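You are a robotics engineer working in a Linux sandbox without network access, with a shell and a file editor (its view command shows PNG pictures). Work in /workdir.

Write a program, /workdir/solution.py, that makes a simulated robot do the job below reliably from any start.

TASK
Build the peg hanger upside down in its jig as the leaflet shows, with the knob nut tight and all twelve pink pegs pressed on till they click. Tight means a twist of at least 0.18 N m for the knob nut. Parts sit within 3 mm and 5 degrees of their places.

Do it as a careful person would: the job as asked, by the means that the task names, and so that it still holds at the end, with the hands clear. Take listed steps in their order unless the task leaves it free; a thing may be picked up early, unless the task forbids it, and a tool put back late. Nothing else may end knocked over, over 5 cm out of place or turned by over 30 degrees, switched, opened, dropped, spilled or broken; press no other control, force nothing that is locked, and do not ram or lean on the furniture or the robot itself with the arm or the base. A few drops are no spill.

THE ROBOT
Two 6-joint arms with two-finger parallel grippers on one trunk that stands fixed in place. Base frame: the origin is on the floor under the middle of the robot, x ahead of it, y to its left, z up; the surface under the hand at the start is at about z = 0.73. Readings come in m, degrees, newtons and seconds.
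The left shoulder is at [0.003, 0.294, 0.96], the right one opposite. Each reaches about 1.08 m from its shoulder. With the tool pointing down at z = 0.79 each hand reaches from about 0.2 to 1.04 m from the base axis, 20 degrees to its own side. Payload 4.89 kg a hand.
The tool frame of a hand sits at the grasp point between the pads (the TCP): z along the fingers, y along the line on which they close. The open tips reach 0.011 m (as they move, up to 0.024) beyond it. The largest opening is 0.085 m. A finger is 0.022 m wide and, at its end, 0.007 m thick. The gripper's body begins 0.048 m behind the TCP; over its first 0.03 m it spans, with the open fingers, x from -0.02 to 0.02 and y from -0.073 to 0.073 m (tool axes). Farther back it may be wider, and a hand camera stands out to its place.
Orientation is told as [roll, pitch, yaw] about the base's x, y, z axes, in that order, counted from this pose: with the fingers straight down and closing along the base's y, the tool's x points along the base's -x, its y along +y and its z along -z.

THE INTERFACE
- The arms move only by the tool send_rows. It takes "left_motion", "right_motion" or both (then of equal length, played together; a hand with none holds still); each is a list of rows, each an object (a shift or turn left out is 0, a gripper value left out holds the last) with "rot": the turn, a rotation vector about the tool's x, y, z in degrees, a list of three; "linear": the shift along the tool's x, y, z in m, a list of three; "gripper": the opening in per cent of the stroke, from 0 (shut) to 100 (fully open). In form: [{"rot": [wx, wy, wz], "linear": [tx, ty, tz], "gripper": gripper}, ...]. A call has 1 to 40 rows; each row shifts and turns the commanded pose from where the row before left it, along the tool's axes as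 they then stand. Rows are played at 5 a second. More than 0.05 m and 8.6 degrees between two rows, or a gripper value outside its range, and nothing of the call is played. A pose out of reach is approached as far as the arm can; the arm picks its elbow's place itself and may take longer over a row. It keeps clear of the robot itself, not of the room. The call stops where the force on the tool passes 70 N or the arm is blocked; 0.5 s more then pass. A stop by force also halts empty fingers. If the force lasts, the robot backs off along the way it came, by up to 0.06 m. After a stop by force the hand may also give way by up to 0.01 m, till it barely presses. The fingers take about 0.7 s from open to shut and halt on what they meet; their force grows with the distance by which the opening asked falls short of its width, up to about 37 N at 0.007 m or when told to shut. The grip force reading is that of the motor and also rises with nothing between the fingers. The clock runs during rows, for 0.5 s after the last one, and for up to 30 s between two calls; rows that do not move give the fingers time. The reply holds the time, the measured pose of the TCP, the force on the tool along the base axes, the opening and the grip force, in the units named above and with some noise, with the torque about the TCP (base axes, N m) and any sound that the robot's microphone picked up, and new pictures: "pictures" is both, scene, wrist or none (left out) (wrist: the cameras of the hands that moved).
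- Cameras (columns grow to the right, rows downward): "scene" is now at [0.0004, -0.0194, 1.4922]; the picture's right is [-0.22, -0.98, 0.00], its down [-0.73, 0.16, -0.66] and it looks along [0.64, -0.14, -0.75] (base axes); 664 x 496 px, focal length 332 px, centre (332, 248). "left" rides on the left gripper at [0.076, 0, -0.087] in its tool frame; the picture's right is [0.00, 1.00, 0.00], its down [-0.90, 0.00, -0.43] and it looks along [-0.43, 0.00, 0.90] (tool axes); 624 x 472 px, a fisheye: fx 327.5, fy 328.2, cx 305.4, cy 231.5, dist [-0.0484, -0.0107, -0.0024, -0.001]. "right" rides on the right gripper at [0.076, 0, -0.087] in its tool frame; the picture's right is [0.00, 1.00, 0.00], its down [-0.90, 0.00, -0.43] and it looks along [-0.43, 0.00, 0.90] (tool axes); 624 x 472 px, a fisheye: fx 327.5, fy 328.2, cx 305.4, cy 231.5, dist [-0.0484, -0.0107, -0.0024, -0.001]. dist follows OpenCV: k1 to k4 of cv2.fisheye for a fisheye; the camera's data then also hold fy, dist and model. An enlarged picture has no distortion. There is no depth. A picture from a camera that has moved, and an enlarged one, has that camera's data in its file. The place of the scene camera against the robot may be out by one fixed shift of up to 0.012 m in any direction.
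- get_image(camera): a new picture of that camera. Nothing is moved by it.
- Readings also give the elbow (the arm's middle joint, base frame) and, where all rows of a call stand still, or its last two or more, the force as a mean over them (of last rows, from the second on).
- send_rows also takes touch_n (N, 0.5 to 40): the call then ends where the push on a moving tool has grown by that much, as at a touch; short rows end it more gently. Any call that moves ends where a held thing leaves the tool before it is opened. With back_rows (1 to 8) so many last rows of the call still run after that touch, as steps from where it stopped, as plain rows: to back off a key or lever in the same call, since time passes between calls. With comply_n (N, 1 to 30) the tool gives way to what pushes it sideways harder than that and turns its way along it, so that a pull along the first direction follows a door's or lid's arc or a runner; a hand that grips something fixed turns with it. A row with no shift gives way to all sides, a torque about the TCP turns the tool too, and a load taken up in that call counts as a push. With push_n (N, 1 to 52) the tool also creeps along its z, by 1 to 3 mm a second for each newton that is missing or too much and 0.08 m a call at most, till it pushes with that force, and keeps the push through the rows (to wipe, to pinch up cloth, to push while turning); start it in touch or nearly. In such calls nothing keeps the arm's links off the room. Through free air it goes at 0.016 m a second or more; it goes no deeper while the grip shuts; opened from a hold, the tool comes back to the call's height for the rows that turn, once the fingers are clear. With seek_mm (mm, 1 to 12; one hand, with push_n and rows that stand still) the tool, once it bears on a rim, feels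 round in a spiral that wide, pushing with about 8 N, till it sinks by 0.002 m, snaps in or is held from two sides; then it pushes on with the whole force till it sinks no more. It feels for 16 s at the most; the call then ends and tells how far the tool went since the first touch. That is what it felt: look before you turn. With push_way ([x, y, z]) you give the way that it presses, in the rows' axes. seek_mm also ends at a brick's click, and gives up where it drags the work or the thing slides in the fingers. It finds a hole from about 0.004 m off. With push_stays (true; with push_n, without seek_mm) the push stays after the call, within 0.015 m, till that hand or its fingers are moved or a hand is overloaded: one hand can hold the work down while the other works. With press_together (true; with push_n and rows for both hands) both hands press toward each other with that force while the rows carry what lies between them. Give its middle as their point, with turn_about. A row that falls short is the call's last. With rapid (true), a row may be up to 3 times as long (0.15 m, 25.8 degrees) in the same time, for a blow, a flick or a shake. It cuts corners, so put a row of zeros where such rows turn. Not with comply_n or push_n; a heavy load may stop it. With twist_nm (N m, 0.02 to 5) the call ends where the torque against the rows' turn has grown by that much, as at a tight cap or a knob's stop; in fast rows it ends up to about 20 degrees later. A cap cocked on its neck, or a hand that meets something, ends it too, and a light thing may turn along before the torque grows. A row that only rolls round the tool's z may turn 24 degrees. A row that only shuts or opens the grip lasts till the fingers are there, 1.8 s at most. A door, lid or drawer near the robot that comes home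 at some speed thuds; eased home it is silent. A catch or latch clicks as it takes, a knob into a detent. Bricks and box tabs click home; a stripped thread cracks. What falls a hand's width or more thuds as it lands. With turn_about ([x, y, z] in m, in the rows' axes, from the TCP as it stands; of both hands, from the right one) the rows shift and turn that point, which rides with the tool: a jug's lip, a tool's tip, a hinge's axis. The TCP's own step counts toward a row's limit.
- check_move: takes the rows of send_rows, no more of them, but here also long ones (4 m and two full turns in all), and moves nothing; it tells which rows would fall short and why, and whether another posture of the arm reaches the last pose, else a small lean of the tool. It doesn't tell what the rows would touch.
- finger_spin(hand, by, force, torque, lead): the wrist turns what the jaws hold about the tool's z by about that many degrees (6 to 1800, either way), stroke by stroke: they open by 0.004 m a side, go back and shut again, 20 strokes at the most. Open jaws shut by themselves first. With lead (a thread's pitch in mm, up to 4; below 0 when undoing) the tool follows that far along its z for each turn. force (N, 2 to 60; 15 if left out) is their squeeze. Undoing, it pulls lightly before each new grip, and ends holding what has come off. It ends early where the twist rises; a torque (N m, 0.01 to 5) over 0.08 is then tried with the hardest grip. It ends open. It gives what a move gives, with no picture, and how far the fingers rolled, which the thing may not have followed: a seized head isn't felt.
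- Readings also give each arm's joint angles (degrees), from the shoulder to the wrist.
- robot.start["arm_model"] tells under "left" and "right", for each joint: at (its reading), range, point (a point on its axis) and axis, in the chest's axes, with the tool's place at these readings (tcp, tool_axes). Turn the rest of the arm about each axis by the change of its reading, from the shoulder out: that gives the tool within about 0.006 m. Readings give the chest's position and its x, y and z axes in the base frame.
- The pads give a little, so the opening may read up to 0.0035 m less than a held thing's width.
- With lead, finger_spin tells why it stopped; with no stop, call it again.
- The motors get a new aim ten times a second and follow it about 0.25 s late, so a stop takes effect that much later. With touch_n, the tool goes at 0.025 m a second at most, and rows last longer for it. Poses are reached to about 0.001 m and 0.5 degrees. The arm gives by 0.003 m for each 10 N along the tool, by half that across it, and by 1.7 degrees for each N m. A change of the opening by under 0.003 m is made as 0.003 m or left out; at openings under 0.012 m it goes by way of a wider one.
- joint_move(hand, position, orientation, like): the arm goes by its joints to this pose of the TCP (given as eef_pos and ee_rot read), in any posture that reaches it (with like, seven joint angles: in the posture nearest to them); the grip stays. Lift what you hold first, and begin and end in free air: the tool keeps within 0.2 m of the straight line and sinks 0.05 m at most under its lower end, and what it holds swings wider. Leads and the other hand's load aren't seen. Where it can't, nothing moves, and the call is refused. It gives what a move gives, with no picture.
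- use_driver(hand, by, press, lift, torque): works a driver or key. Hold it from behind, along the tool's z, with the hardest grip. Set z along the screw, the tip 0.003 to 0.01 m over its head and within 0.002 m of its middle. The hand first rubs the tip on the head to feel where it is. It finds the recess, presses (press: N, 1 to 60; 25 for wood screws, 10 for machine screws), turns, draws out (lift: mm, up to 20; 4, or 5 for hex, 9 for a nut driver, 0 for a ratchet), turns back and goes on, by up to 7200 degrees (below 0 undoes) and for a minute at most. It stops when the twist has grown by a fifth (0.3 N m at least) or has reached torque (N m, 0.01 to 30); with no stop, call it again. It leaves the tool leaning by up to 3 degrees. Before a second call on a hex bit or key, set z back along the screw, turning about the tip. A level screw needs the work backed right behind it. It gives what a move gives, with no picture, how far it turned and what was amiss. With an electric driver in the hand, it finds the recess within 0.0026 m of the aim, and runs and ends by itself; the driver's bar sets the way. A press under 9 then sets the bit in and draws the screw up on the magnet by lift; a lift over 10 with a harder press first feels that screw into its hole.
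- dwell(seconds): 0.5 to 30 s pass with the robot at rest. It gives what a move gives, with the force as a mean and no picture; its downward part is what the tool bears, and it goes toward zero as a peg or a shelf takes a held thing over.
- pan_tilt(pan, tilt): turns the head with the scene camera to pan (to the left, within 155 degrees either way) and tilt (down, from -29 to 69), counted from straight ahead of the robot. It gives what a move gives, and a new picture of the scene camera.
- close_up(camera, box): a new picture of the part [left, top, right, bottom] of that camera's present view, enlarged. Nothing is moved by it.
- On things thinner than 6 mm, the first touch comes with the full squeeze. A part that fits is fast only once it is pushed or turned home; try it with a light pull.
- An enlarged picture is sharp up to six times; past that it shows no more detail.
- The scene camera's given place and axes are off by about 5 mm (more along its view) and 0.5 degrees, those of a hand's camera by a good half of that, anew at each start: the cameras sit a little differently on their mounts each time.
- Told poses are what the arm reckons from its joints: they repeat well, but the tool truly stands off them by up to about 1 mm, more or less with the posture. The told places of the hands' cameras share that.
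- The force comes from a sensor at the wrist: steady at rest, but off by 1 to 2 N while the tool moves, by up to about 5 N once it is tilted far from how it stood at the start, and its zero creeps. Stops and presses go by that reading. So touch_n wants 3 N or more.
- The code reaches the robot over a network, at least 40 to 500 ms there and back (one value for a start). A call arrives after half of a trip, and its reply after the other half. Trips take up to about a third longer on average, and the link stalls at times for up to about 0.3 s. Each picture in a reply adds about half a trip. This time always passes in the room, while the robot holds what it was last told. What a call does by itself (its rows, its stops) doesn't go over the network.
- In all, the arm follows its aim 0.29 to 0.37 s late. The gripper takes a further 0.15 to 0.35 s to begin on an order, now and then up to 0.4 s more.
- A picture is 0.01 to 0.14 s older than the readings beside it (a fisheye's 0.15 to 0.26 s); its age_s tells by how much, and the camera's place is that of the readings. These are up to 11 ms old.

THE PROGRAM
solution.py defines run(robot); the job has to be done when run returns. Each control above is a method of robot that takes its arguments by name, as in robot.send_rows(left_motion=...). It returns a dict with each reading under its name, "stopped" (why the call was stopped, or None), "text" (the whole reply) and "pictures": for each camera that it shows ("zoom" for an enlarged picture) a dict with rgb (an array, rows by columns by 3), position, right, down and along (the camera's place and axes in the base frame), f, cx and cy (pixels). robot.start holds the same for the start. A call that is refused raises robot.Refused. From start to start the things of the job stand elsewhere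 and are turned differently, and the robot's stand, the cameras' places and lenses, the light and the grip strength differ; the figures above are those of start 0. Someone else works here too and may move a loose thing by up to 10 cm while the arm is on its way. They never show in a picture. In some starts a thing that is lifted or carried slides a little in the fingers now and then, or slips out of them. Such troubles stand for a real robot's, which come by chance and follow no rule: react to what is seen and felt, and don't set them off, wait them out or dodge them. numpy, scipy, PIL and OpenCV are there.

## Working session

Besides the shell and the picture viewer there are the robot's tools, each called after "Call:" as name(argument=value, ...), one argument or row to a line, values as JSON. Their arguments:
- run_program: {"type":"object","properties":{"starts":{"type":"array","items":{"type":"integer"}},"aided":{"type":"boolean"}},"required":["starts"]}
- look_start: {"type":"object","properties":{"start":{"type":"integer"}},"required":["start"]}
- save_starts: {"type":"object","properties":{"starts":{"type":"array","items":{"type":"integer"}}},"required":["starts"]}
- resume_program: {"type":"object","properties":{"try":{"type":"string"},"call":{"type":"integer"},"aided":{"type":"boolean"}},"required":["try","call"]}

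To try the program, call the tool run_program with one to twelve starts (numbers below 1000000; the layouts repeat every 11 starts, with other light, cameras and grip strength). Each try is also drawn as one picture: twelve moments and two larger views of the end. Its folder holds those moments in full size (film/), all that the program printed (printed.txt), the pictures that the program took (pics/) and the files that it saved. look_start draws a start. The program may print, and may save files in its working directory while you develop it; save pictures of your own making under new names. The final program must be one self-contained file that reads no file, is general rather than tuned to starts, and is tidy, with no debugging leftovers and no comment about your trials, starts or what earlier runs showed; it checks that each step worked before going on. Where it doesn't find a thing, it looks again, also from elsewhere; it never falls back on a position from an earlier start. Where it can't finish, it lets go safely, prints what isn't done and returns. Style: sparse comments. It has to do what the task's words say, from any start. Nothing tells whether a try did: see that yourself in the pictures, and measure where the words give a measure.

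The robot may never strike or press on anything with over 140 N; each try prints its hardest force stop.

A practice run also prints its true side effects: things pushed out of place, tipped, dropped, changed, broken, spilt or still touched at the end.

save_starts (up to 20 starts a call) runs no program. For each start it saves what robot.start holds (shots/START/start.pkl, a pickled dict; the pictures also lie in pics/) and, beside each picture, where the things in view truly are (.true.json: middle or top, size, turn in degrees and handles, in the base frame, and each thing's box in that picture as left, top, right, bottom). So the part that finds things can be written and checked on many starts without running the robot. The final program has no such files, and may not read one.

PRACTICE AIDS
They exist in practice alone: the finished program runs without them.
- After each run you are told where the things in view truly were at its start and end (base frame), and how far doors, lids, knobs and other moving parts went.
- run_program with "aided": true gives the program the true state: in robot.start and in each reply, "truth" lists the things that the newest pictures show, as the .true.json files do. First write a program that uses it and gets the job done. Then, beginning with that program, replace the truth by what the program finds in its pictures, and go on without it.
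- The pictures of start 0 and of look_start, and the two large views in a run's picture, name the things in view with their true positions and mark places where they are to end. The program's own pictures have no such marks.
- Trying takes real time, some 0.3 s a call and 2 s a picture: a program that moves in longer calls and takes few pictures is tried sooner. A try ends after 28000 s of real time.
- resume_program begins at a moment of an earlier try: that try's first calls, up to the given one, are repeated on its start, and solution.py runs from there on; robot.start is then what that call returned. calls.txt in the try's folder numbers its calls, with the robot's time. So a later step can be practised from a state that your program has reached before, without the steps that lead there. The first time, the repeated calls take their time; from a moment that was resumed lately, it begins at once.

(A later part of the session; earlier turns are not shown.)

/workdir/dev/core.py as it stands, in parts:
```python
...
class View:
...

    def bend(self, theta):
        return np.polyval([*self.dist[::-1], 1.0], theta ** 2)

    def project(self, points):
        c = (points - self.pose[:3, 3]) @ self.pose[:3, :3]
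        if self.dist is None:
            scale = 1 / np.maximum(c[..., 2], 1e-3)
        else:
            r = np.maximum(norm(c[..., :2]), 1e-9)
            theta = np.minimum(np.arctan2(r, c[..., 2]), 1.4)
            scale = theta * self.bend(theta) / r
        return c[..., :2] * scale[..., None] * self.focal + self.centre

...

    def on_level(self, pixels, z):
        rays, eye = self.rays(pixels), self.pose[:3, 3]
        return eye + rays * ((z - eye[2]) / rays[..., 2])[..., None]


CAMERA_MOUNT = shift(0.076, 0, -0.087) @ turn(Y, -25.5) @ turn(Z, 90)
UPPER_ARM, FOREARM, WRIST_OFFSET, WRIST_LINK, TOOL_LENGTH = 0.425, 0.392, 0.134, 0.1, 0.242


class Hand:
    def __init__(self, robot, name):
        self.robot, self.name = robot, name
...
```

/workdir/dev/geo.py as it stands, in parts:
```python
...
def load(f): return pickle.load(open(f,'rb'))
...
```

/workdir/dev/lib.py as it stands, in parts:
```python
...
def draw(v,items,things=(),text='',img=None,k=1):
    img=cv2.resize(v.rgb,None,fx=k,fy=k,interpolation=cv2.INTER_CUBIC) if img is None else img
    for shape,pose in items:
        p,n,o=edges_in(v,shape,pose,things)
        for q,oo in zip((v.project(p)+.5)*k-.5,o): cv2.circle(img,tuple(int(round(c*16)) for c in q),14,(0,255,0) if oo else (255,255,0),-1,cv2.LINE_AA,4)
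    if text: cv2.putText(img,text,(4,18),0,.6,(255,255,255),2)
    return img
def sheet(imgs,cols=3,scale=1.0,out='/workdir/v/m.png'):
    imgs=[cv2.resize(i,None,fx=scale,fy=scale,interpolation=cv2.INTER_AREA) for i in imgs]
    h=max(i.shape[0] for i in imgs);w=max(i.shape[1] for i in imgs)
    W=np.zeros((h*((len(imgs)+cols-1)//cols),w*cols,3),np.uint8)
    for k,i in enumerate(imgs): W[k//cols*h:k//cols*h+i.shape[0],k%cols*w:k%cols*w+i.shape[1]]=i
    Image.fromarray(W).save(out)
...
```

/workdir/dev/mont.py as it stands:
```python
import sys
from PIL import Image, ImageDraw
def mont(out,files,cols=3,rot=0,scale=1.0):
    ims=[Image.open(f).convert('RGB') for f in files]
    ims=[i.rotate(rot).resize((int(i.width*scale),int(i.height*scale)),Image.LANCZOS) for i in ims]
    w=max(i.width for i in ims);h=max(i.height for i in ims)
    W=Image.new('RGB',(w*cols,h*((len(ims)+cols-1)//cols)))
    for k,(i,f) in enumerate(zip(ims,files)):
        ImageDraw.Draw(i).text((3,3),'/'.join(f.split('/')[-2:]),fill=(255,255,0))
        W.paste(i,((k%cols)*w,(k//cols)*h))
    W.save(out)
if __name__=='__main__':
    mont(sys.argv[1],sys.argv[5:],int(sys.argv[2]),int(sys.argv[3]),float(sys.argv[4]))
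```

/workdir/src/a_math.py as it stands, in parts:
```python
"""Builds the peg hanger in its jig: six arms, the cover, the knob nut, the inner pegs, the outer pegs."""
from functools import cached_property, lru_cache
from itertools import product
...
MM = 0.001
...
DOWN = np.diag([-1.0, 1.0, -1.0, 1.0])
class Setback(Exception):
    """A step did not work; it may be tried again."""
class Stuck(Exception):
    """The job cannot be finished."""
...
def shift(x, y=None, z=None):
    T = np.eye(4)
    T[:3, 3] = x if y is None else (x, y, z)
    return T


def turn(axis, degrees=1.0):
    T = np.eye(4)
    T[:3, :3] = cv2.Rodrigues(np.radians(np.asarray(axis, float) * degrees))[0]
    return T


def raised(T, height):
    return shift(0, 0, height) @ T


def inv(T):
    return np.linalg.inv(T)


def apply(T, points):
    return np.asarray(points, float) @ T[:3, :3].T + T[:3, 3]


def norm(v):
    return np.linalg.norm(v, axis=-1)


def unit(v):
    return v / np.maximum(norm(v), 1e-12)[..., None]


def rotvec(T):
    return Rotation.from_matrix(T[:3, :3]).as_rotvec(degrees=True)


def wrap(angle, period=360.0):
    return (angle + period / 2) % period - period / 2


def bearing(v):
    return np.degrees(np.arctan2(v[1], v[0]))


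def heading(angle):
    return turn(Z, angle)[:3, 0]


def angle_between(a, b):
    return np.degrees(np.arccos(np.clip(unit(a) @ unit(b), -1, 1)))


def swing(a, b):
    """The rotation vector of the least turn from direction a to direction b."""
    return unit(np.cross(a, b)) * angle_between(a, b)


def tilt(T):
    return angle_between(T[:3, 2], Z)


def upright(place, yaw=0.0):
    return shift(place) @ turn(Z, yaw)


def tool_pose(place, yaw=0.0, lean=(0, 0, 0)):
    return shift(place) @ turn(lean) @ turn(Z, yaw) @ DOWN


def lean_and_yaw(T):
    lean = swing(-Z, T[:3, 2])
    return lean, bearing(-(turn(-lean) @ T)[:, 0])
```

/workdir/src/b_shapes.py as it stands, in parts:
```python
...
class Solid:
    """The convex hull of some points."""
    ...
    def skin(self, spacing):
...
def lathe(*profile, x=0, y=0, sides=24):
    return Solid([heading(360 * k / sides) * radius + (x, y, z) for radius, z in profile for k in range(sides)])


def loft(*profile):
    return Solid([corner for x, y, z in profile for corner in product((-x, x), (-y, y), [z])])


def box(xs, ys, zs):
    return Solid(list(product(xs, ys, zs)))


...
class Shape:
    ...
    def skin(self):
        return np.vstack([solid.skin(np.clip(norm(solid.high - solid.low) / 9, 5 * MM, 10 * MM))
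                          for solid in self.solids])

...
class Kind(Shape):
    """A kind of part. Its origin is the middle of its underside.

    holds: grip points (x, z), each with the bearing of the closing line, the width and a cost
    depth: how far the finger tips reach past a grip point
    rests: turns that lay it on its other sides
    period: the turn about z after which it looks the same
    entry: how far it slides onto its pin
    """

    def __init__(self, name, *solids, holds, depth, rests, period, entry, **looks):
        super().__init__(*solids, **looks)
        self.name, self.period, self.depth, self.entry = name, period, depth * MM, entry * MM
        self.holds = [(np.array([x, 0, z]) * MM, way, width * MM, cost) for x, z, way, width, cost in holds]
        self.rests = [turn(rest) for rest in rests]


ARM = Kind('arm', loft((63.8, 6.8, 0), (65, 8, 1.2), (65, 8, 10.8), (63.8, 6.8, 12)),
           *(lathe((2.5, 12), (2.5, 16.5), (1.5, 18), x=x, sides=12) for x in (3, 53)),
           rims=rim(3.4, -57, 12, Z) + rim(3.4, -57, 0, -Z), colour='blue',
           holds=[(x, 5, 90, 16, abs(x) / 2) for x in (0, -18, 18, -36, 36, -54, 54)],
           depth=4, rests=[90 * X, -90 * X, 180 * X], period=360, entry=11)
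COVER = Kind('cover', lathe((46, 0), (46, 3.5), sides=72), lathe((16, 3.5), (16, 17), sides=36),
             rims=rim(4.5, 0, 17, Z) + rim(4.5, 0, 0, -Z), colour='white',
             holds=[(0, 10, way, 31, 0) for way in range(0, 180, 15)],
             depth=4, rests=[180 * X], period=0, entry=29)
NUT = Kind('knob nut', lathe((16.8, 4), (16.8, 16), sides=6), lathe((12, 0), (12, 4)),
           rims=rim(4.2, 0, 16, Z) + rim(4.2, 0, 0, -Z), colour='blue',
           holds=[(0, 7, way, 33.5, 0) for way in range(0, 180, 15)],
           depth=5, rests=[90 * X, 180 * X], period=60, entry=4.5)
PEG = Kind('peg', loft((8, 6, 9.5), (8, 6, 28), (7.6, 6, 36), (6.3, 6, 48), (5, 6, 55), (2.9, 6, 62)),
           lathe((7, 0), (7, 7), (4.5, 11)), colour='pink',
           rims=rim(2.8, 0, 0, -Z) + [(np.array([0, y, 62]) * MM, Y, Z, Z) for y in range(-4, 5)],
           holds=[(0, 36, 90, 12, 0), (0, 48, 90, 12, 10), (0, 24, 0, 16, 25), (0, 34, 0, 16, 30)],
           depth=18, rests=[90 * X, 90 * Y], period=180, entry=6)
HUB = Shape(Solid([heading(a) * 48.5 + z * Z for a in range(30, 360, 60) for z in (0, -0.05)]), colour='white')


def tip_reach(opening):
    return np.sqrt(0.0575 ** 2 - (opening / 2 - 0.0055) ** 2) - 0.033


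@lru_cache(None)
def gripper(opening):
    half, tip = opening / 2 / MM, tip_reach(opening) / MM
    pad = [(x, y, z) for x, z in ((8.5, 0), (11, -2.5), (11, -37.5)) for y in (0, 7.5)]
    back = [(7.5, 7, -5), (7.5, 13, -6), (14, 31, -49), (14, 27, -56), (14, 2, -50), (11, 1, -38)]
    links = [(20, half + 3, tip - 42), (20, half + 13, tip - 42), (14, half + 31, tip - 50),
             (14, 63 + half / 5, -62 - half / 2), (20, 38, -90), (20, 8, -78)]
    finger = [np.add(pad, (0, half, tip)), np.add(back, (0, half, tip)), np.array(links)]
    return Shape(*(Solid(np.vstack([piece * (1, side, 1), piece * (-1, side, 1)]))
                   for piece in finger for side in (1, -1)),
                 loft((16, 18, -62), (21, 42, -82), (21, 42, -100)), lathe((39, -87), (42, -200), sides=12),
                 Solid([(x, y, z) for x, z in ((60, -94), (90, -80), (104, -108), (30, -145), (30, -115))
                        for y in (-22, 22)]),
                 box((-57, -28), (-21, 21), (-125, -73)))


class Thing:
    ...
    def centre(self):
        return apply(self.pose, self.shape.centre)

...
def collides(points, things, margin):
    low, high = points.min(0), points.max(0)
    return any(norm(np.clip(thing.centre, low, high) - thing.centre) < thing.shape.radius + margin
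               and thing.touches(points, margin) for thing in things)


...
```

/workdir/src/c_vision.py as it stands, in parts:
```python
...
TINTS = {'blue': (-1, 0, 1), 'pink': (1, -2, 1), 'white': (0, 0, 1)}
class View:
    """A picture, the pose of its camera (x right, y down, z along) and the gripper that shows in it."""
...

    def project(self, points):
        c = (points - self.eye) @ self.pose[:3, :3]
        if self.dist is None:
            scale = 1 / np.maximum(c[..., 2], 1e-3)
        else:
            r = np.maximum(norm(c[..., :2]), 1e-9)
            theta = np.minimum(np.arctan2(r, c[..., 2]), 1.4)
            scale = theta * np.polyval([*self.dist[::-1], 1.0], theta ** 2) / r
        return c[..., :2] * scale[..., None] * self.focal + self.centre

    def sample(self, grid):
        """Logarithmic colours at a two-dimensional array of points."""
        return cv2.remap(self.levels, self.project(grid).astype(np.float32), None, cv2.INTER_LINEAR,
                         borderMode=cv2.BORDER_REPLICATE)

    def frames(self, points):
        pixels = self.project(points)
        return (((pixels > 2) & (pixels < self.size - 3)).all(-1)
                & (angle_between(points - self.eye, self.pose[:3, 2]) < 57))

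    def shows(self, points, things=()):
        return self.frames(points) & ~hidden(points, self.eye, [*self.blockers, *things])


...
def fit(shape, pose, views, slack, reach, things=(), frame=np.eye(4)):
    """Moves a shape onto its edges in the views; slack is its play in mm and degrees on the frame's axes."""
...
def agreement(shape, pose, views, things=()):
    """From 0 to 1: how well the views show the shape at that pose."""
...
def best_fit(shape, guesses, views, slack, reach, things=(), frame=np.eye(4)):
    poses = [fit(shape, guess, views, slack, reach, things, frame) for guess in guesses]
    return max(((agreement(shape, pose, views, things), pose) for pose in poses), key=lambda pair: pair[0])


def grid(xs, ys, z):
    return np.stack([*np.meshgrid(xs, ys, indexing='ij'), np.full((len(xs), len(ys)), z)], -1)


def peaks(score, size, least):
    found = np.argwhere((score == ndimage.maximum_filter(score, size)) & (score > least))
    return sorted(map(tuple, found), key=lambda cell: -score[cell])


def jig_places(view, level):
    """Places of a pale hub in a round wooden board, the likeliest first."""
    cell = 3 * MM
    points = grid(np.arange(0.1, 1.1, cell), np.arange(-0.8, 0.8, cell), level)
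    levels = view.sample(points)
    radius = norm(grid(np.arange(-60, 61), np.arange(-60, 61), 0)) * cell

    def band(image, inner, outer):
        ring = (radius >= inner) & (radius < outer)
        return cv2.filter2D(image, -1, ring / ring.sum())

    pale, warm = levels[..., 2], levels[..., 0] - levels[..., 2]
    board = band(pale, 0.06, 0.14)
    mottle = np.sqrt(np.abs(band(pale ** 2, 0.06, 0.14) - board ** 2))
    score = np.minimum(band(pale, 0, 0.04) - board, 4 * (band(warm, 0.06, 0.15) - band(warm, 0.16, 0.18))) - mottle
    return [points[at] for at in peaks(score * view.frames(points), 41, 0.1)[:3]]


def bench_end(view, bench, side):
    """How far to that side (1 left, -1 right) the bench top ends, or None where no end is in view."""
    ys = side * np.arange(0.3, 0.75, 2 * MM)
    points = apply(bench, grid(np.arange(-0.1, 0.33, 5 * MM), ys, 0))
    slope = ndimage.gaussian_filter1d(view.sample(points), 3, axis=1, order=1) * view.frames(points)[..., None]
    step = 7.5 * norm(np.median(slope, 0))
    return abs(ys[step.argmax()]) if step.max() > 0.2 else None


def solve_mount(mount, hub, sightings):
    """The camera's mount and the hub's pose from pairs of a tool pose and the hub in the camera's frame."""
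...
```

View /workdir/v/m.png

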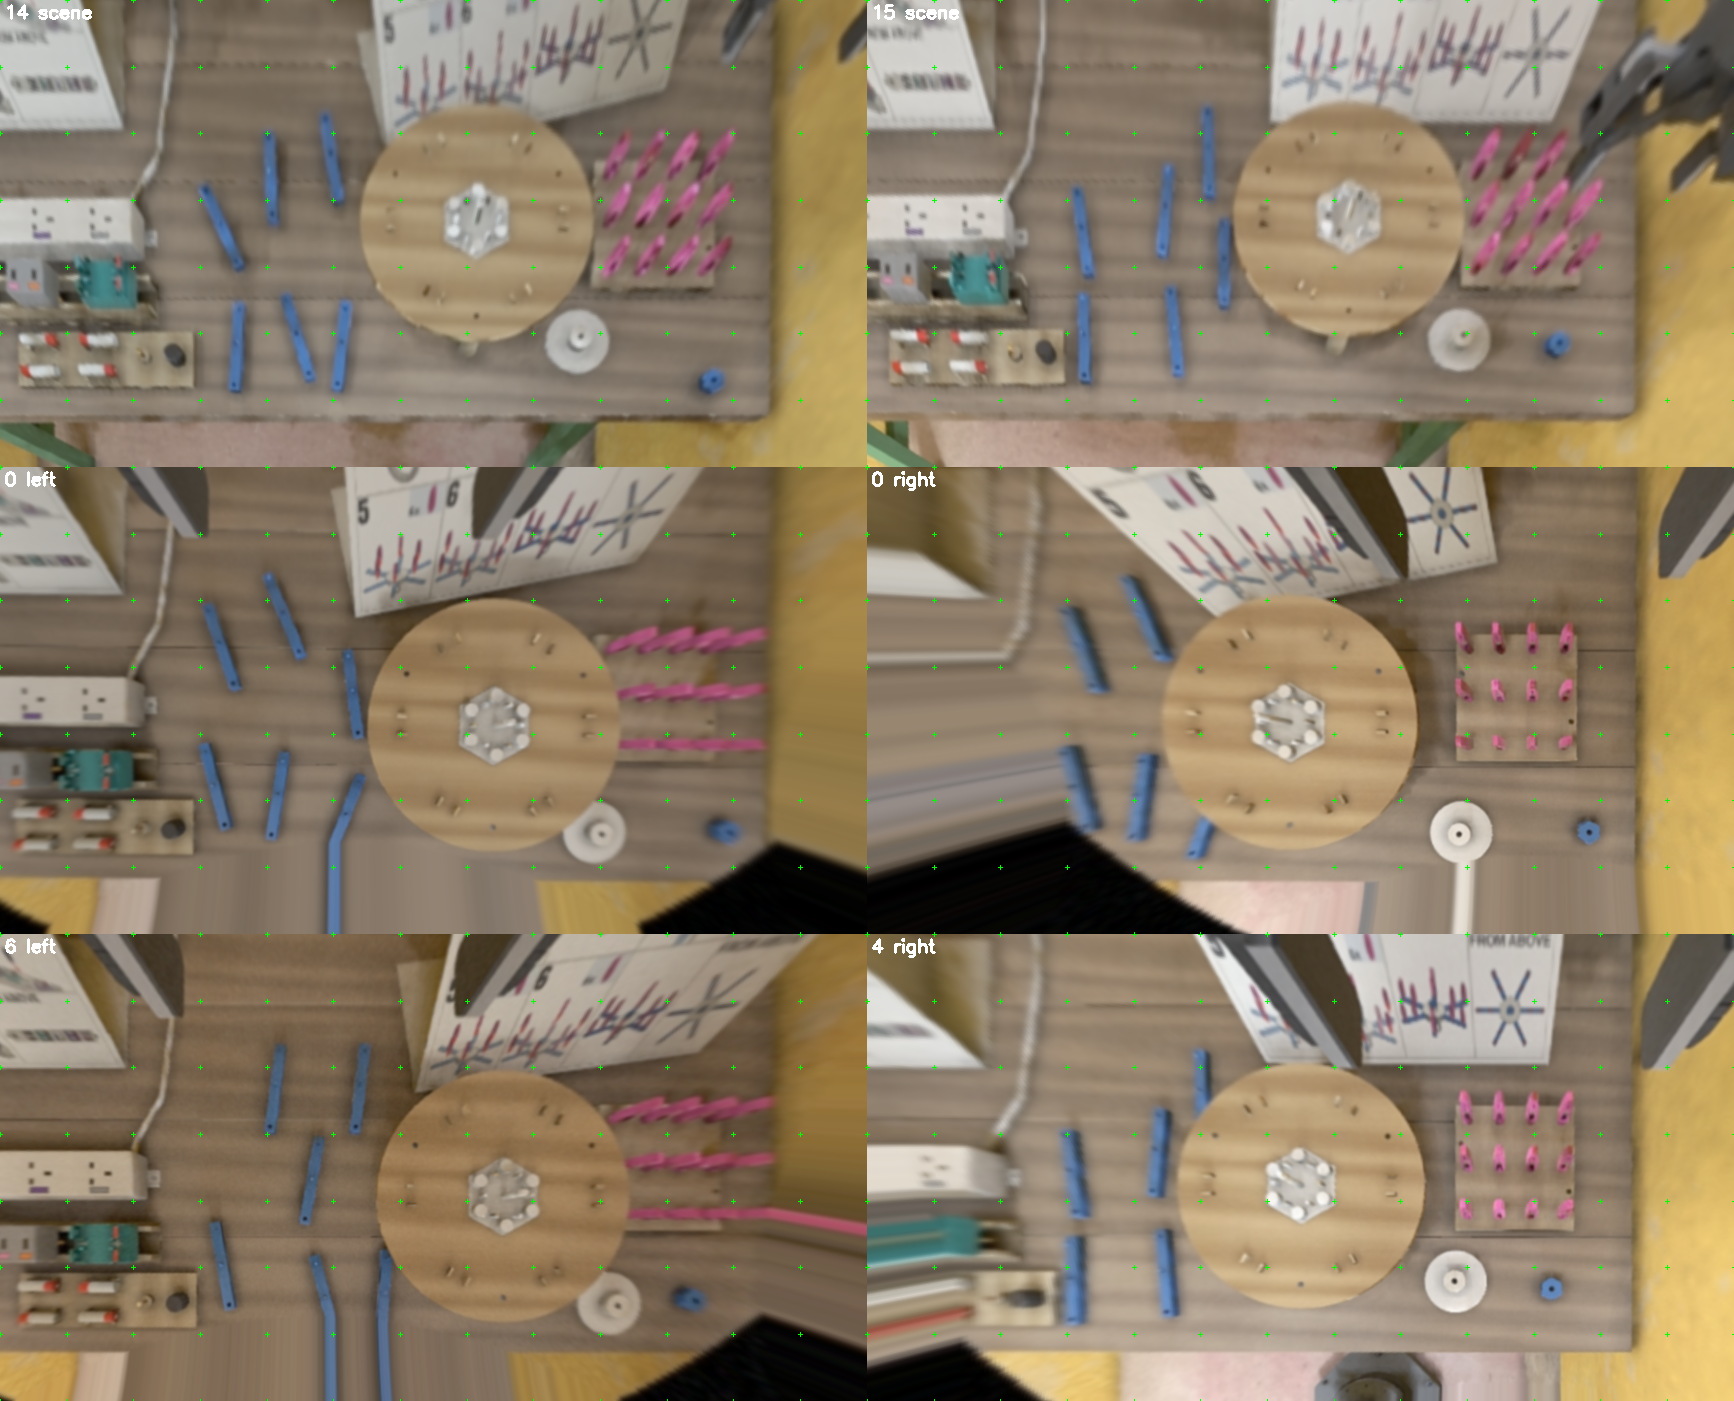

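```bash
cd /workdir; df -h . | tail -1; python3 - <<'EOF'
import pickle
d=pickle.load(open('shots/4/start.pkl','rb'))
print(d['arm_model']['right']);print(d['chest position'],d['chest axes'],list(d))
EOF
python3 dev/mont.py v/m.png 3 0 0.8 $(ls runs/006_start0/*.png | grep -v film | head -3) runs/004_start0/full_left.png runs/008_start0/arm2_2.png runs/008_start0/cov_2.png; ls runs/003_start0/*.png runs/005_start0/*.png runs/007_start0/*.png
```

```text
/dev/vda        252G  1.8G   80G   3% /
{'at': [-19.93, -7.85, 0.0, 98.28, 90.36, 90.0, -19.94], 'range': [[-170.0, 170.0], [-95.0, 112.0], [0.0, 0.0], [2.0, 164.0], [-66.0, 273.0], [-170.0, 170.0], [-175.0, 175.0]], 'point': [[0.06, -0.42, 0.0], [0.107, -0.2903, 0.0], [0.107, -0.2903, 0.0], [0.0078, -0.3936, 0.421], [0.3763, -0.5272, 0.4181], [0.4196, -0.4078, 0.4181], [0.5135, -0.4419, 0.318]], 'axis': [[0.0, 0.0, 1.0], [0.3408, 0.9401, 0.0], [0.0, 0.0, 0.0], [0.3408, 0.9401, 0.0], [-0.3408, -0.9401, 0.0], [-0.9401, 0.3408, 0.0011], [-0.0011, 0.0003, -1.0]], 'slides': [False, False, False, False, False, False, False], 'tcp': [0.5134, -0.4418, 0.1759], 'tool_axes': [[-1.0, -0.0002, 0.0011], [-0.0002, 1.0, 0.0003], [-0.0011, 0.0003, -1.0]]}
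[-0.0, 0.0, 0.9602] [[1.0, 0.0, 0.0], [0.0, 1.0, 0.0], [0.0, 0.0, 1.0]] ['stopped', 'text', 'time', 'left_eef_pos', 'left_ee_rot', 'left_contact_force', 'left_torque', 'left_width', 'left_gripper_force', 'left_joint angles', 'left_elbow', 'right_eef_pos', 'right_ee_rot', 'right_contact_force', 'right_torque', 'right_width', 'right_gripper_force', 'right_joint angles', 'right_elbow', 'chest position', 'chest axes', 'head pan, tilt', 'pictures', 'arm_model']
runs/003_start0/arm_side.png
runs/003_start0/arm_sidez.png
runs/003_start0/arm_top.png
runs/003_start0/arm_topz.png
runs/003_start0/cover.png
runs/003_start0/cover_z.png
runs/003_start0/film.png
runs/003_start0/hub_side.png
runs/003_start0/hub_top.png
runs/003_start0/jig_scene.png
runs/003_start0/jig_side.png
runs/003_start0/jig_top.png
runs/003_start0/leaf_r.png
runs/003_start0/leaf_r1.png
runs/003_start0/leaf_r2.png
runs/003_start0/leaf_r3.png
runs/003_start0/leaf_r4.png
runs/003_start0/leaf_scene.png
runs/003_start0/nut_z.png
runs/003_start0/peg_side.png
runs/003_start0/peg_top.png
runs/003_start0/rack_scene.png
runs/003_start0/rack_side.png
runs/003_start0/rack_top.png
runs/005_start0/film.png
runs/005_start0/g0.png
runs/005_start0/g20.png
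runs/005_start0/g40.png
runs/007_start0/film.png
runs/007_start0/room0.png
runs/007_start0/room1.png
runs/007_start0/room2.png
runs/007_start0/room3.png
runs/007_start0/room4.png
runs/007_start0/room5.png
runs/007_start0/wall0.png
runs/007_start0/wall1.png
runs/007_start0/wall2.png
```

View /workdir/v/m.png

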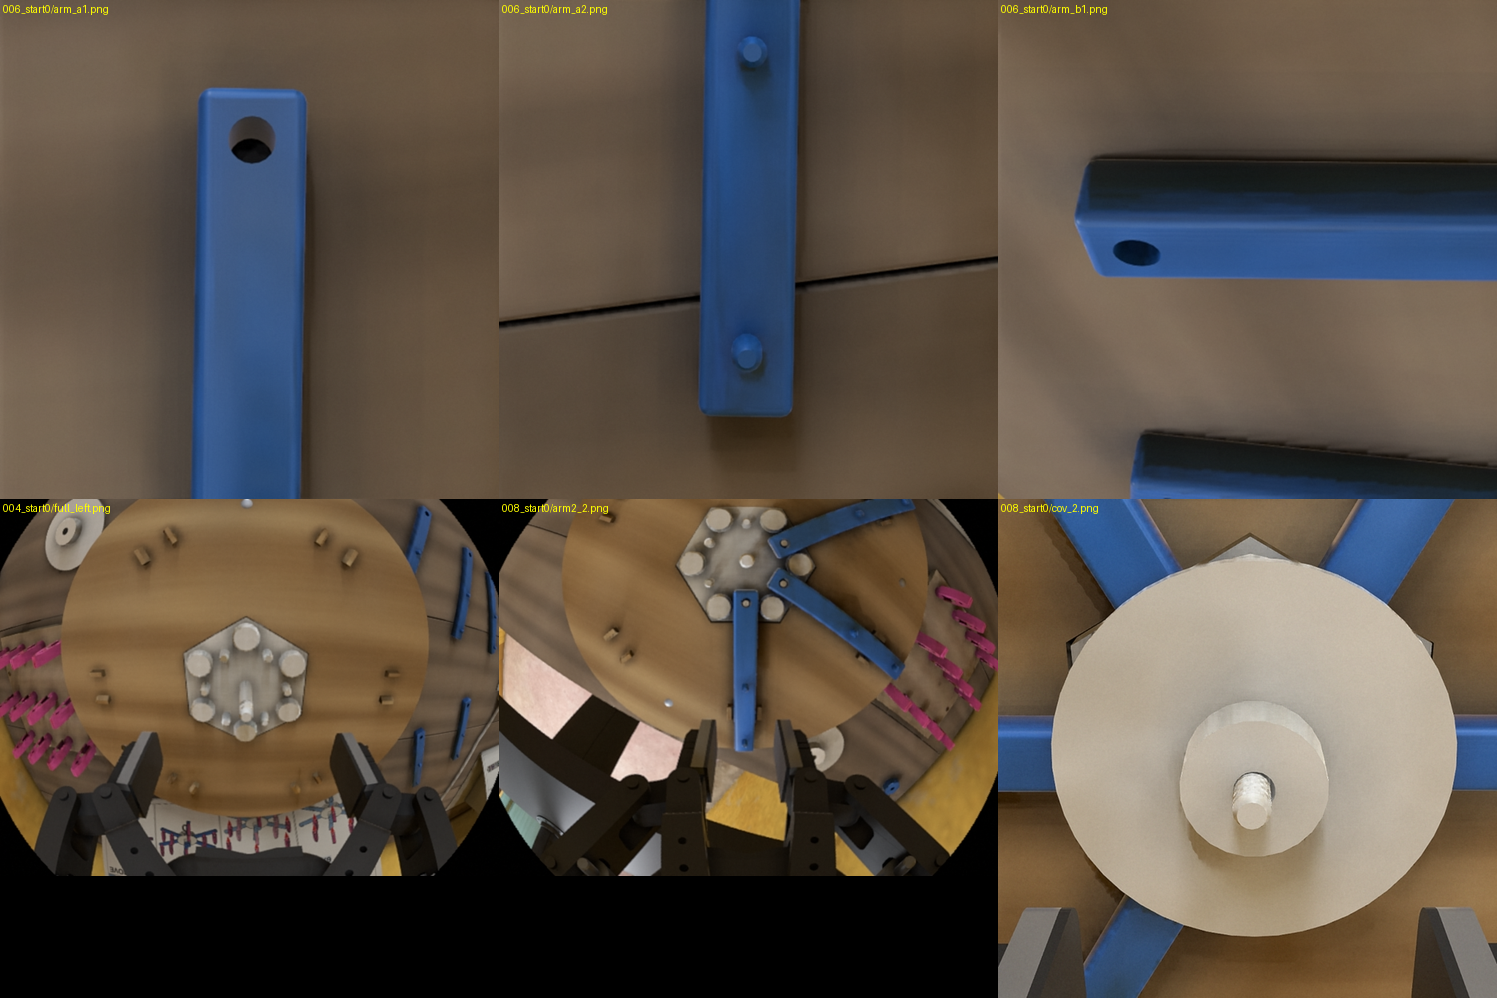

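```bash
cd /workdir/src; python3 - <<'EOF'
p='b_shapes.py';s=open(p).read()
s=s.replace("""    entry: how far it slides onto its pin
    \"\"\"

    def __init__(self, name, *solids, holds, depth, rests, period, entry, **looks):
        super().__init__(*solids, **looks)
        self.name, self.period, self.depth, self.entry = name, period, depth * MM, entry * MM
""","""    entry: how far it slides onto its pin
    ledge: the height that the finger tips stay above
    \"\"\"

    def __init__(self, name, *solids, holds, depth, rests, period, entry, ledge=1.3, **looks):
        super().__init__(*solids, **looks)
        self.name, self.period = name, period
        self.depth, self.entry, self.ledge = depth * MM, entry * MM, ledge * MM
""")
s=s.replace("depth=4, rests=[180 * X], period=0, entry=29)","depth=5, rests=[180 * X], period=0, entry=29, ledge=5.5)")
s=s.replace("""for z in (0, -0.05)]), colour='white')
""","""for z in (0, -0.05)]), colour='white')

JIG_HEIGHT, JIG_RADIUS, WORK_REACH = 0.08, 0.156, 0.43
DISC = Shape(lathe((156, -20), (156, 0), sides=48))
FITTINGS = Shape(lathe((44, 0), (44, 7), (31, 11), sides=12), lathe((4, 0), (4, 41), sides=8))
GUIDES = Shape(box((108, 120), (8.5, 14), (0, 10)), box((108, 120), (-14, -8.5), (0, 10)))
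LEGS = Shape(*(lathe((12, 0), (12, 60), x=x, y=y, sides=8) for x, y, _ in (128 * heading(a) for a in (60, 180, 300))))
STUD = Shape(lathe((2.5, 0), (2.5, 6), sides=8))
TOP = Shape(box((-300, 700), (-1500, 1500), (-100, 0)))
WALL = Shape(box((-1000, 700), (-200, 0), (-100, 1500)))
KEEP_OUT = Shape(Solid([(x, y, z) for x, z in ((165, 0), (280, 280), (500, 280), (500, 0)) for y in (-270, 180)]),
                 Solid([(x, y, z) for y, z in ((410, 0), (480, 110), (900, 110), (900, 0)) for x in (-300, 500)]))
""")
s=s.replace("""@lru_cache(None)
def gripper(opening):
    half, tip = opening / 2 / MM, tip_reach(opening) / MM
""","""def gripper(opening):
    return gripper_shape(round(opening / MM))


@lru_cache(None)
def gripper_shape(millimetres):
    half, tip = millimetres / 2, tip_reach(millimetres * MM) / MM
""")
s=s.replace("loft((16, 18, -62), (21, 42, -82)","loft((16, 14, -48), (21, 42, -80)")
open(p,'w').write(s)

p='c_vision.py';s=open(p).read()
s=s.replace("""    return [points[at] for at in peaks(score * view.frames(points), 41, 0.1)[:3]]
""","""    whole = ndimage.minimum_filter(view.frames(points), 61, mode='constant')
    return [points[at] for at in peaks(score * whole, 41, 0.1)[:3]]
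""")
s=s.replace('''def bench_end(view, bench, side):
    """How far to that side (1 left, -1 right) the bench top ends, or None where no end is in view."""
    ys = side * np.arange(0.3, 0.75, 2 * MM)
    points = apply(bench, grid(np.arange(-0.1, 0.33, 5 * MM), ys, 0))
''','''def bench_end(view, bench):
    """How far to the right of the jig the bench top ends; infinite where no end is in view."""
    ys = np.arange(0.38, 0.75, 2 * MM)
    points = apply(bench, grid(np.arange(-0.15, 0.25, 5 * MM), -ys, 0))
''')
s=s.replace("return abs(ys[step.argmax()]) if step.max() > 0.2 else None","return ys[step.argmax()] if step.max() > 0.2 else np.inf")
s+='''def colour_mask(view, colour):
    tint = view.levels @ np.float32(TINTS[colour])
    if colour == 'white':
        return tint > np.median(tint[:len(tint) * 2 // 3]) + 0.55
    return tint > {'blue': 0.15, 'pink': 0.4}[colour]


def silhouettes(view, things):
    mask = np.zeros(view.rgb.shape[:2], np.uint8)
    for thing in things:
        for solid in thing.shape.solids:
            corners = apply(thing.pose, solid.corners)
            if view.frames(corners).any():
                cv2.fillConvexPoly(mask, cv2.convexHull(view.project(corners).round().astype(np.int32)), 1)
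    return cv2.dilate(mask, np.ones((5, 5), np.uint8)) > 0


def blobs(view, colour, known):
    """The pixels of each patch of that colour which the known things do not account for."""
    labels, _ = ndimage.label(colour_mask(view, colour))
    labels[silhouettes(view, known)] = 0
    sizes = np.bincount(labels.ravel())
    return [np.argwhere(labels == k)[:, ::-1] for k in np.flatnonzero(sizes > 60) if k]


def standing_pegs(views, feet, things):
    """Those of a grid of foot points over which a peg's height is pink in every view."""
    score, count = np.ones(feet.shape[:2]), 0
    for view in views:
        pink = np.mean([view.sample(feet + z * MM * Z) @ TINTS['pink'] > 0.3 for z in range(14, 63, 8)], 0)
        shown = view.shows(feet.reshape(-1, 3) + 0.02 * Z, things).reshape(pink.shape)
        score, count = np.where(shown, np.minimum(score, pink), score), count + shown
    score = ndimage.gaussian_filter(score ** 3 * (count > 1), 2)
    return [feet[at] for at in peaks(score, 11, 0.25)]


def laid(kind, rest, place, yaw):
    """The pose of a part that lies on one of its sides, its length along the yaw, its middle over the place."""
    pose = rest @ shift(-kind.centre)
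    corners = apply(pose, kind.corners)
    length, width, _ = np.ptp(corners, axis=0)
    return upright(place, yaw + 90 * (width > length)) @ raised(pose, -corners[:, 2].min())


def ways_to_lie(kind, place, yaw):
    yaws = {0: [0], 60: [0, 30, 90, 120, 180, 270]}.get(kind.period, [0, 180])
    return [laid(kind, rest, place, yaw + extra) for rest in [np.eye(4), *kind.rests] for extra in yaws]


'''
s=s.replace('''    def sample(self, grid):''','''    def on_level(self, pixels, z):
        xy = (pixels - self.centre) / self.focal
        if self.dist is not None:
            theta = r = np.maximum(norm(xy), 1e-9)
            for _ in range(10):
                theta = np.minimum(r / self.bend(theta), 1.4)
            xy = xy * (np.tan(theta) / r)[..., None]
        rays = np.c_[xy, np.ones(len(xy))] @ self.pose[:3, :3].T
        return self.eye + rays * (z - self.eye[2]) / np.minimum(rays[:, 2:], -1e-3)

    def sample(self, grid):''')
s=s.replace('''    def project(self, points):''','''    def bend(self, theta):
        return np.polyval([*self.dist[::-1], 1.0], theta ** 2)

    def project(self, points):''')
s=s.replace("theta * np.polyval([*self.dist[::-1], 1.0], theta ** 2) / r","theta * self.bend(theta) / r")
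open(p,'w').write(s)
EOF
cat > d_hand.py <<'EOF'
# Moving

CAMERA_MOUNT = shift(0.076, 0, -0.087) @ turn(Y, -25.5) @ turn(Z, 90)
WRIST_OFFSET, WRIST_LINK, TOOL_LENGTH, JOINT_ROOM = 0.134, 0.1, 0.242, 0.072


class Hand:
    def __init__(self, robot, name):
        self.robot, self.name, self.reply = robot, name, robot.start
        self.side = 1 if name == 'left' else -1
        self.base = np.add(robot.start['chest position'], robot.start['arm_model'][name]['point'][0])
        self.lens = robot.start['pictures'][name]
        self.mount, self.offset = CAMERA_MOUNT, np.zeros(3)
        self.load, self.load_width = None, 0.0
        self.settle()

    def settle(self):
        self.aim, self.landings = self.pose, 1

    def read(self, key):
        return np.array(self.reply[f'{self.name}_{key}'])

    @property
    def width(self):
        return float(self.read('width'))

    @property
    def pose(self):
        T = shift(self.read('eef_pos') + self.offset)
        T[:3, :3] = Rotation.from_euler('xyz', self.read('ee_rot'), degrees=True).as_matrix()
        return T @ DOWN

    @property
    def body(self):
        return Thing(gripper(self.width), self.pose)

    def posture(self, T):
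        """The arm's pan, the wrist's roll, the places of the wrist's joints, and whether the arm can do that."""
        z = T[:3, 2]
        wrist = T[:3, 3] - TOOL_LENGTH * z - self.base
        pan = np.arctan2(wrist[1], wrist[0]) + self.side * np.arcsin(min(1, WRIST_OFFSET / norm(wrist[:2])))
        across = np.array([-np.sin(pan), np.cos(pan), 0])
        link = unit(np.cross(z, across))
        middle = wrist - WRIST_LINK * link
        end = middle + self.side * WRIST_OFFSET * across
        roll = np.degrees(np.arctan2(link @ T[:3, 1], -link @ T[:3, 0]))
        able = 0.17 < norm(end) < 0.8 and end[0] > 0.1 and abs(roll) < 170 and abs(z @ across) < 0.88
        return np.degrees(pan), roll, self.base + [wrist, middle, end], able

    def path(self, start, target, step=0.04):
        (lean0, yaw0), (lean1, yaw1) = lean_and_yaw(start), lean_and_yaw(target)
        (pan0, roll0, *_), (pan1, roll1, *_) = self.posture(start), self.posture(target)
        within_range = (pan1 - pan0) - (roll1 - roll0)
        yaw = within_range + wrap(yaw1 - yaw0 - within_range)
        way = target[:3, 3] - start[:3, 3]
        count = max(1, int(np.ceil(max(norm(way) / step, (abs(yaw) + norm(lean1 - lean0)) / 8.3))))
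        return [tool_pose(start[:3, 3] + s * way, yaw0 + s * yaw, lean0 + s * (lean1 - lean0))
                for s in np.arange(1, count + 1) / count]

    def send(self, rows, **options):
        self.reply = self.robot.send_rows(**{self.name + '_motion': rows}, **options)
        halted = bool(self.reply['stopped']) or 'out of reach' in self.reply['text']
        if halted or 'push_n' in options:
            self.settle()
        if self.load and ('left the tool' in self.reply['text'] or self.width < 0.5 * self.load_width):
            kind, self.load = self.load.shape, None
            raise Setback(f'the {kind.name} slipped out of the fingers')
        return not halted

    def follow(self, poses, opening=None, **options):
        """True at the last pose, False at a touch or press that was asked for."""
        while poses:
            batch, poses = poses[:40], poses[40:]
            steps = [inv(a) @ b for a, b in zip([self.aim] + batch, batch)]
            rows = [{'linear': step[:3, 3].tolist(), 'rot': rotvec(step).tolist()} for step in steps]
            if opening is not None:
                rows[0]['gripper'] = 100 * opening / 0.085
            self.aim = batch[-1]
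            if not self.send(rows, **options):
                if not options:
                    raise Setback(f'the {self.name} hand did not get through')
                return False
        if not options and norm(self.read('contact_force')) < 4:
            # After a stop the commanded pose is known only roughly; the landings scatter about it.
            error = inv(self.aim) @ self.pose
            self.aim = self.aim @ shift(error[:3, 3] / self.landings) @ turn(rotvec(error) / self.landings)
            self.landings = min(self.landings + 1, 6)
        return True

    def move(self, *targets, step=0.04, rest=0, **options):
        poses = [self.aim]
        for target in targets:
            poses += self.path(poses[-1], target, step)
        return self.follow(poses[1:] + poses[-1:] * rest, **options)

    def press(self, force, rows, **options):
        self.follow([self.aim] * rows, push_n=force, push_way=(-Z @ self.aim[:3, :3]).tolist(), **options)

    def heard_snap(self):
        return any(word in str(self.reply.get('heard')) for word in ('snap', 'click'))

    def grip(self, opening):
        self.load = None
        self.send([{'gripper': 100 * min(opening / 0.085, 1)}])

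    def look(self):
        picture = self.robot.get_image(camera=self.name)['pictures'][self.name]
        return View(picture, self.pose @ self.mount, [self.body])

    def zoom(self, points, margin=8 * MM):
        return close_up(self.robot, self.name, View(self.lens, self.pose @ self.mount, [self.body]), points, margin)


def close_up(robot, camera, wide, points, margin):
    pixels = wide.project(points[:, None] + margin * np.vstack([np.eye(3), -np.eye(3)])).reshape(-1, 2)
    low = np.clip(pixels.min(0), 0, wide.size - 21)
    high = np.clip(pixels.max(0), low + 20, wide.size - 1)
    picture = robot.close_up(camera=camera, box=[int(v) for v in (*low, *high)])['pictures']['zoom']
    return View(picture, wide.pose, wide.blockers)


EOF
cat > e_bench.py <<'EOF'
# The bench: what stands where, and how the hands get about on it

FLAT, FREE = (15, 15, 0.6, 0.3, 0.3, 20), (20, 20, 10, 10, 10, 25)
SURE = 0.55


class Seat(Thing):
    """A part's place on the hanger. Once it is filled, its pose is that of the part as seen."""

    def __init__(self, kind, base, offset):
        super().__init__(kind, base.pose @ offset)
        self.base, self.offset, self.filled = base, offset, False

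    @property
    def target(self):
        return self.base.pose @ self.offset


class Bench:
    def __init__(self, robot):
        self.robot = robot
        self.left, self.right = self.hands = [Hand(robot, 'left'), Hand(robot, 'right')]
        self.fixed, self.rack, self.loose, self.seats, self.spots = [], [], [], [], []
        self.hub = self.frame = self.busy = None
        self.end = np.inf

    def things(self, but=None):
        parts = self.loose + [seat for seat in self.seats if seat.filled]
        return self.fixed + self.rack + [part for part in parts if part is not but]

    def lay_out(self, hub):
        self.hub = Thing(HUB, hub)
        self.frame = upright(hub[:3, 3] - JIG_HEIGHT * Z, wrap(bearing(hub[:, 0]) - 30, 60))
        self.fixed = [Thing(DISC, hub), Thing(FITTINGS, hub),
                      *(Thing(GUIDES, hub @ turn(Z, angle)) for angle in range(0, 360, 60)),
                      *(Thing(shape, self.frame) for shape in (LEGS, TOP, KEEP_OUT)),
                      Thing(WALL, self.frame @ shift(0, -min(self.end, 0.75), 0))]

    def screens(self, but=None):
        return [thing for thing in self.things(but) if thing.shape not in (TOP, KEEP_OUT, WALL, FITTINGS)
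                and thing not in self.rack]

    def from_hub(self, place):
        return (place - self.hub.pose[:3, 3]) * (1, 1, 0)

    def hands_for(self, place):
        return self.hands if self.from_hub(place)[1] > 0 else self.hands[::-1]

    def reaches(self, hand, pose):
        *_, joints, able = hand.posture(pose)
        return able and not collides(joints, self.fixed[-3:], JOINT_ROOM)

    def clear(self, hand, poses, points, things, margin):
        return all(self.reaches(hand, pose) and not collides(apply(pose, points), things, margin) for pose in poses)

    def travel(self, hand, goal, opening=None):
        """Goes up, across at the lowest height that is clear, and down to the goal."""
        if self.busy not in (hand, None):
            self.park(self.busy)
        self.busy = hand
        points = np.vstack([gripper(hand.width).skin, hand.load.skin if hand.load else gripper(opening or 0).skin])
        start, things = hand.aim, self.things()
        over_jig = [tool_pose(self.hub.centre, yaw) for yaw in (0, 90, -90)]
        for margin, detour in product((10 * MM, 2 * MM), [[]] + [[pose] for pose in over_jig]):
            for height in max(start[2, 3], goal[2, 3]) + np.arange(0, 0.26, 0.012):
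                corners = [raised(pose, height - pose[2, 3]) for pose in (start, *detour, goal)]
                legs = [pose for a, b in zip(corners, corners[1:]) for pose in hand.path(a, b, 0.015)]
                if self.clear(hand, legs[::-4] + legs, points, things, margin):
                    return hand.move(*corners, goal, opening=opening, rest=2)
        raise Setback(f'the {hand.name} hand has no clear way')

    def park(self, hand):
        self.busy = hand
        self.travel(hand, tool_pose((0.42, 0.4 * hand.side, self.frame[2, 3] + 0.4)))
        self.busy = None

    def aim_camera(self, hand, eye, target, yaw=None):
        """Brings the hand's camera to the eye, or as near as it can, with the target in view."""
        wanted = lean_and_yaw(hand.aim)[1] if yaw is None else yaw
        options = []
        for pull, extra in product((0, 0.04, 0.08, 0.14), range(-180, 180, 30)):
            place = eye - pull * unit(self.from_hub(eye)) + pull * Z / 2
            lean = swing((tool_pose(place, wanted + extra) @ turn(Y, -10))[:3, 2], target - place)
            lean = unit(lean) * max(norm(lean) - 8, 0)
            pose = tool_pose(place, wanted + extra, lean) @ shift(-hand.mount[:3, 3])
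            options.append((norm(lean) + 0.3 * abs(extra) + 600 * pull, pose))
        for _, pose in sorted(options, key=lambda option: option[0]):
            if self.clear(hand, [pose], gripper(hand.width).skin, self.things(), 20 * MM):
                return self.travel(hand, pose)
        return False

    def find_jig(self):
        reply, level = self.robot.start, 0.73 + JIG_HEIGHT
        for pan, head_tilt in ((None, None), (0, 55), (-35, 50), (35, 50), (0, 35)):
            if pan is not None:
                reply = self.robot.pan_tilt(pan=pan, tilt=head_tilt)
            wide = View(reply['pictures']['scene'])
            for place in jig_places(wide, level):
                view = close_up(self.robot, 'scene', wide, place[None], 0.12)
                guesses = [upright(place, yaw) for yaw in (0, 15, 30, 45)]
                score, hub = best_fit(HUB, guesses, [view], FLAT, 14 * MM)
                if score > SURE:
                    self.lay_out(hub)
                    self.end = min(bench_end(wide, self.frame), bench_end(View(self.right.lens), self.frame))
                    self.lay_out(hub)
                    return wide
        raise Stuck('the jig was not found')

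    def sight_hub(self, hand, hub, yaws=(0,), margin=15 * MM):
        view = hand.zoom(apply(hub, HUB.corners), margin)
        guesses = [hub @ turn(Z, yaw) for yaw in yaws]
        score, seen = best_fit(HUB, guesses, [view], (25, 25, 12, 1, 1, 20), margin)
        if score < SURE:
            raise Setback('the hub was not recognised')
        return seen

    def calibrate(self, hand):
        """Finds the hub by sight and touch, and with it how the camera sits on the hand."""
        place = self.hub.pose[:3, 3]
        self.travel(hand, tool_pose(place + 0.2 * Z), opening=0)
        seen = self.sight_hub(hand, self.hub.pose, (0, 20, -20), 40 * MM)
        sightings = [(hand.pose, inv(hand.pose @ hand.mount) @ seen)]
        hub = upright(seen[:3, 3], bearing(seen[:, 0]))
        board = tool_pose(apply(hub, 0.095 * heading(-30)))
        hand.move(raised(board, tip_reach(0) + 0.03))
        if hand.move(board, step=0.003, touch_n=5):
            raise Setback('the jig was not felt')
        hub[2, 3] = hand.pose[2, 3] - tip_reach(0)
        hand.move(raised(hand.aim, 0.06), opening=0.085)
        for offset, yaw in (((0.03, 0.06, 0.09), 0), ((0.03, -0.06, 0.09), 0),
                            (0.08 * Z, 115 * hand.side), (0.08 * Z, -115 * hand.side)):
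            hand.move(tool_pose(hub[:3, 3] + offset, yaw), rest=2)
            sightings.append((hand.pose, inv(hand.pose @ hand.mount) @ self.sight_hub(hand, hub)))
        mount, hub, error = solve_mount(hand.mount, hub, sightings)
        if error > 0.6 * MM:
            raise Setback('the views of the hub disagree')
        hand.mount = mount
        return hub

    def level_of(self, view, pixels):
        """Where a patch of pixels lies: on the jig if it covers that, else on the bench."""
        points = view.on_level(pixels, self.hub.pose[2, 3] + 0.008)
        if norm(self.from_hub(points.mean(0))) > JIG_RADIUS:
            points = view.on_level(pixels, self.frame[2, 3] + 0.008)
        return points

    def within_reach(self, place):
        x, y, z = apply(inv(self.frame), place)
        return abs(x) < 0.36 and -self.end < y < WORK_REACH and 0 < z < JIG_HEIGHT + 0.06

    def missing(self, kind):
        wanted = sum(seat.shape is kind and not seat.filled for seat in self.seats)
        return wanted - sum(part.shape is kind for part in self.loose)

    def admit(self, kind, pose):
        part = Thing(kind, pose)
        parts = [thing for thing in self.things() if isinstance(thing.shape, Kind)]
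        core = (part.skin + 2 * part.centre) / 3
        if self.missing(kind) > 0 and self.within_reach(part.centre) and not collides(core, parts, 0):
            self.loose.append(part)

    def find_standing(self, views, spot):
        span = np.arange(-0.22, 0.22, 2 * MM)
        for foot in standing_pegs(views, grid(span, span, 0) + (*spot[:2], self.frame[2, 3]), self.fixed[:1]):
            guesses = [upright(foot + 6 * MM * Z, yaw) for yaw in (90, 45, 0, -45)]
            score, pose = best_fit(PEG, guesses, views, (5, 5, 6, 0.3, 0.3, 20), 5 * MM, self.screens())
            if score > 0.7 * SURE:
                self.admit(PEG, pose)

    def find_lying(self, views, kind):
        found, tried = [], []
        for view in views:
            known = [thing for thing in self.things() + [self.hub] if thing.shape.colour == kind.colour]
            for pixels in blobs(view, kind.colour, known):
                points = self.level_of(view, pixels)
                place = points.mean(0) - 0.008 * Z
                spread, axes = np.linalg.eigh(np.cov(points[:, :2].T))
                if (self.within_reach(points.mean(0)) and 0.22 < np.sqrt(spread[1]) / kind.radius < 0.8
                        and all(norm(place - other) > 5 * MM for other in tried)):
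                    tried.append(place)
                    guesses = ways_to_lie(kind, place, bearing(axes[:, 1]))
                    found.append(self.likeliest(kind, guesses, views, 14 * MM))
        for score, pose in sorted(found, key=lambda pair: -pair[0]):
            if score > SURE:
                self.admit(kind, pose)

    def likeliest(self, kind, guesses, views, reach, but=None):
        """The best of the guesses; one that stands upright has the benefit of the doubt."""
        screens = self.screens(but)
        score, pose = best_fit(kind, guesses, views, FREE, reach, screens)
        standing = [guess for guess in guesses if tilt(guess) < 1]
        level = best_fit(kind, standing, views, FLAT, reach, screens) if standing else (0, pose)
        return level if level[0] > score - 0.03 else (score, pose)

    def survey(self, spot, height=0.33, phase=0):
        """Looks at a stretch of the bench from three sides and brings the list of loose parts up to date."""
        hand, outward, views = self.hands_for(spot)[0], bearing(self.from_hub(spot)), []
        for angle in (-110, 0, 110):
            eye = spot + 0.1 * heading(outward + phase + angle) + height * Z
            if self.aim_camera(hand, eye, spot, -90 * hand.side):
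                views.append(hand.look())
        for part in list(self.loose):
            screens = self.screens(part)
            clear = [view for view in views if view.shows(part.skin, screens).mean() > 0.5]
            if clear and max(agreement(part.shape, part.pose, [view], screens) for view in clear) < 0.6 * SURE:
                self.loose.remove(part)
        if self.missing(PEG) > 0:
            self.find_standing(views, spot)
        for kind in (ARM, COVER, NUT, PEG):
            if views and self.missing(kind) > 0:
                self.find_lying(views, kind)

    def search(self, kind):
        """Looks all round the jig, from above and then from low down, till a part of that kind turns up."""
        for (height, distance), angle in product(((0.33, 0.25), (0.18, 0.2)), (90, -90, -140, 140, 45, -45, 180)):
            self.survey(apply(self.frame, distance * heading(angle) * (0.7, 1, 0)), height, 40)
            if any(part.shape is kind for part in self.loose):
                return
        raise Stuck(f'no {kind.name} was found')

    def take_stock(self):
        """Notes the rack under the standing pegs, and the other parts' places as room to put things down."""
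        top = self.frame[2, 3]
        feet = np.array([part.pose[:3, 3] for part in self.loose if part.shape is PEG and tilt(part.pose) < 5
                         and part.pose[2, 3] > top + 5 * MM])
        if len(feet) > 2:
            feet[:, 2] = np.median(feet[:, 2])
            board = [foot / MM + corner for foot in apply(inv(self.frame), feet)
                     for corner in product((-20, 20), (-20, 20), (-20, 0))]
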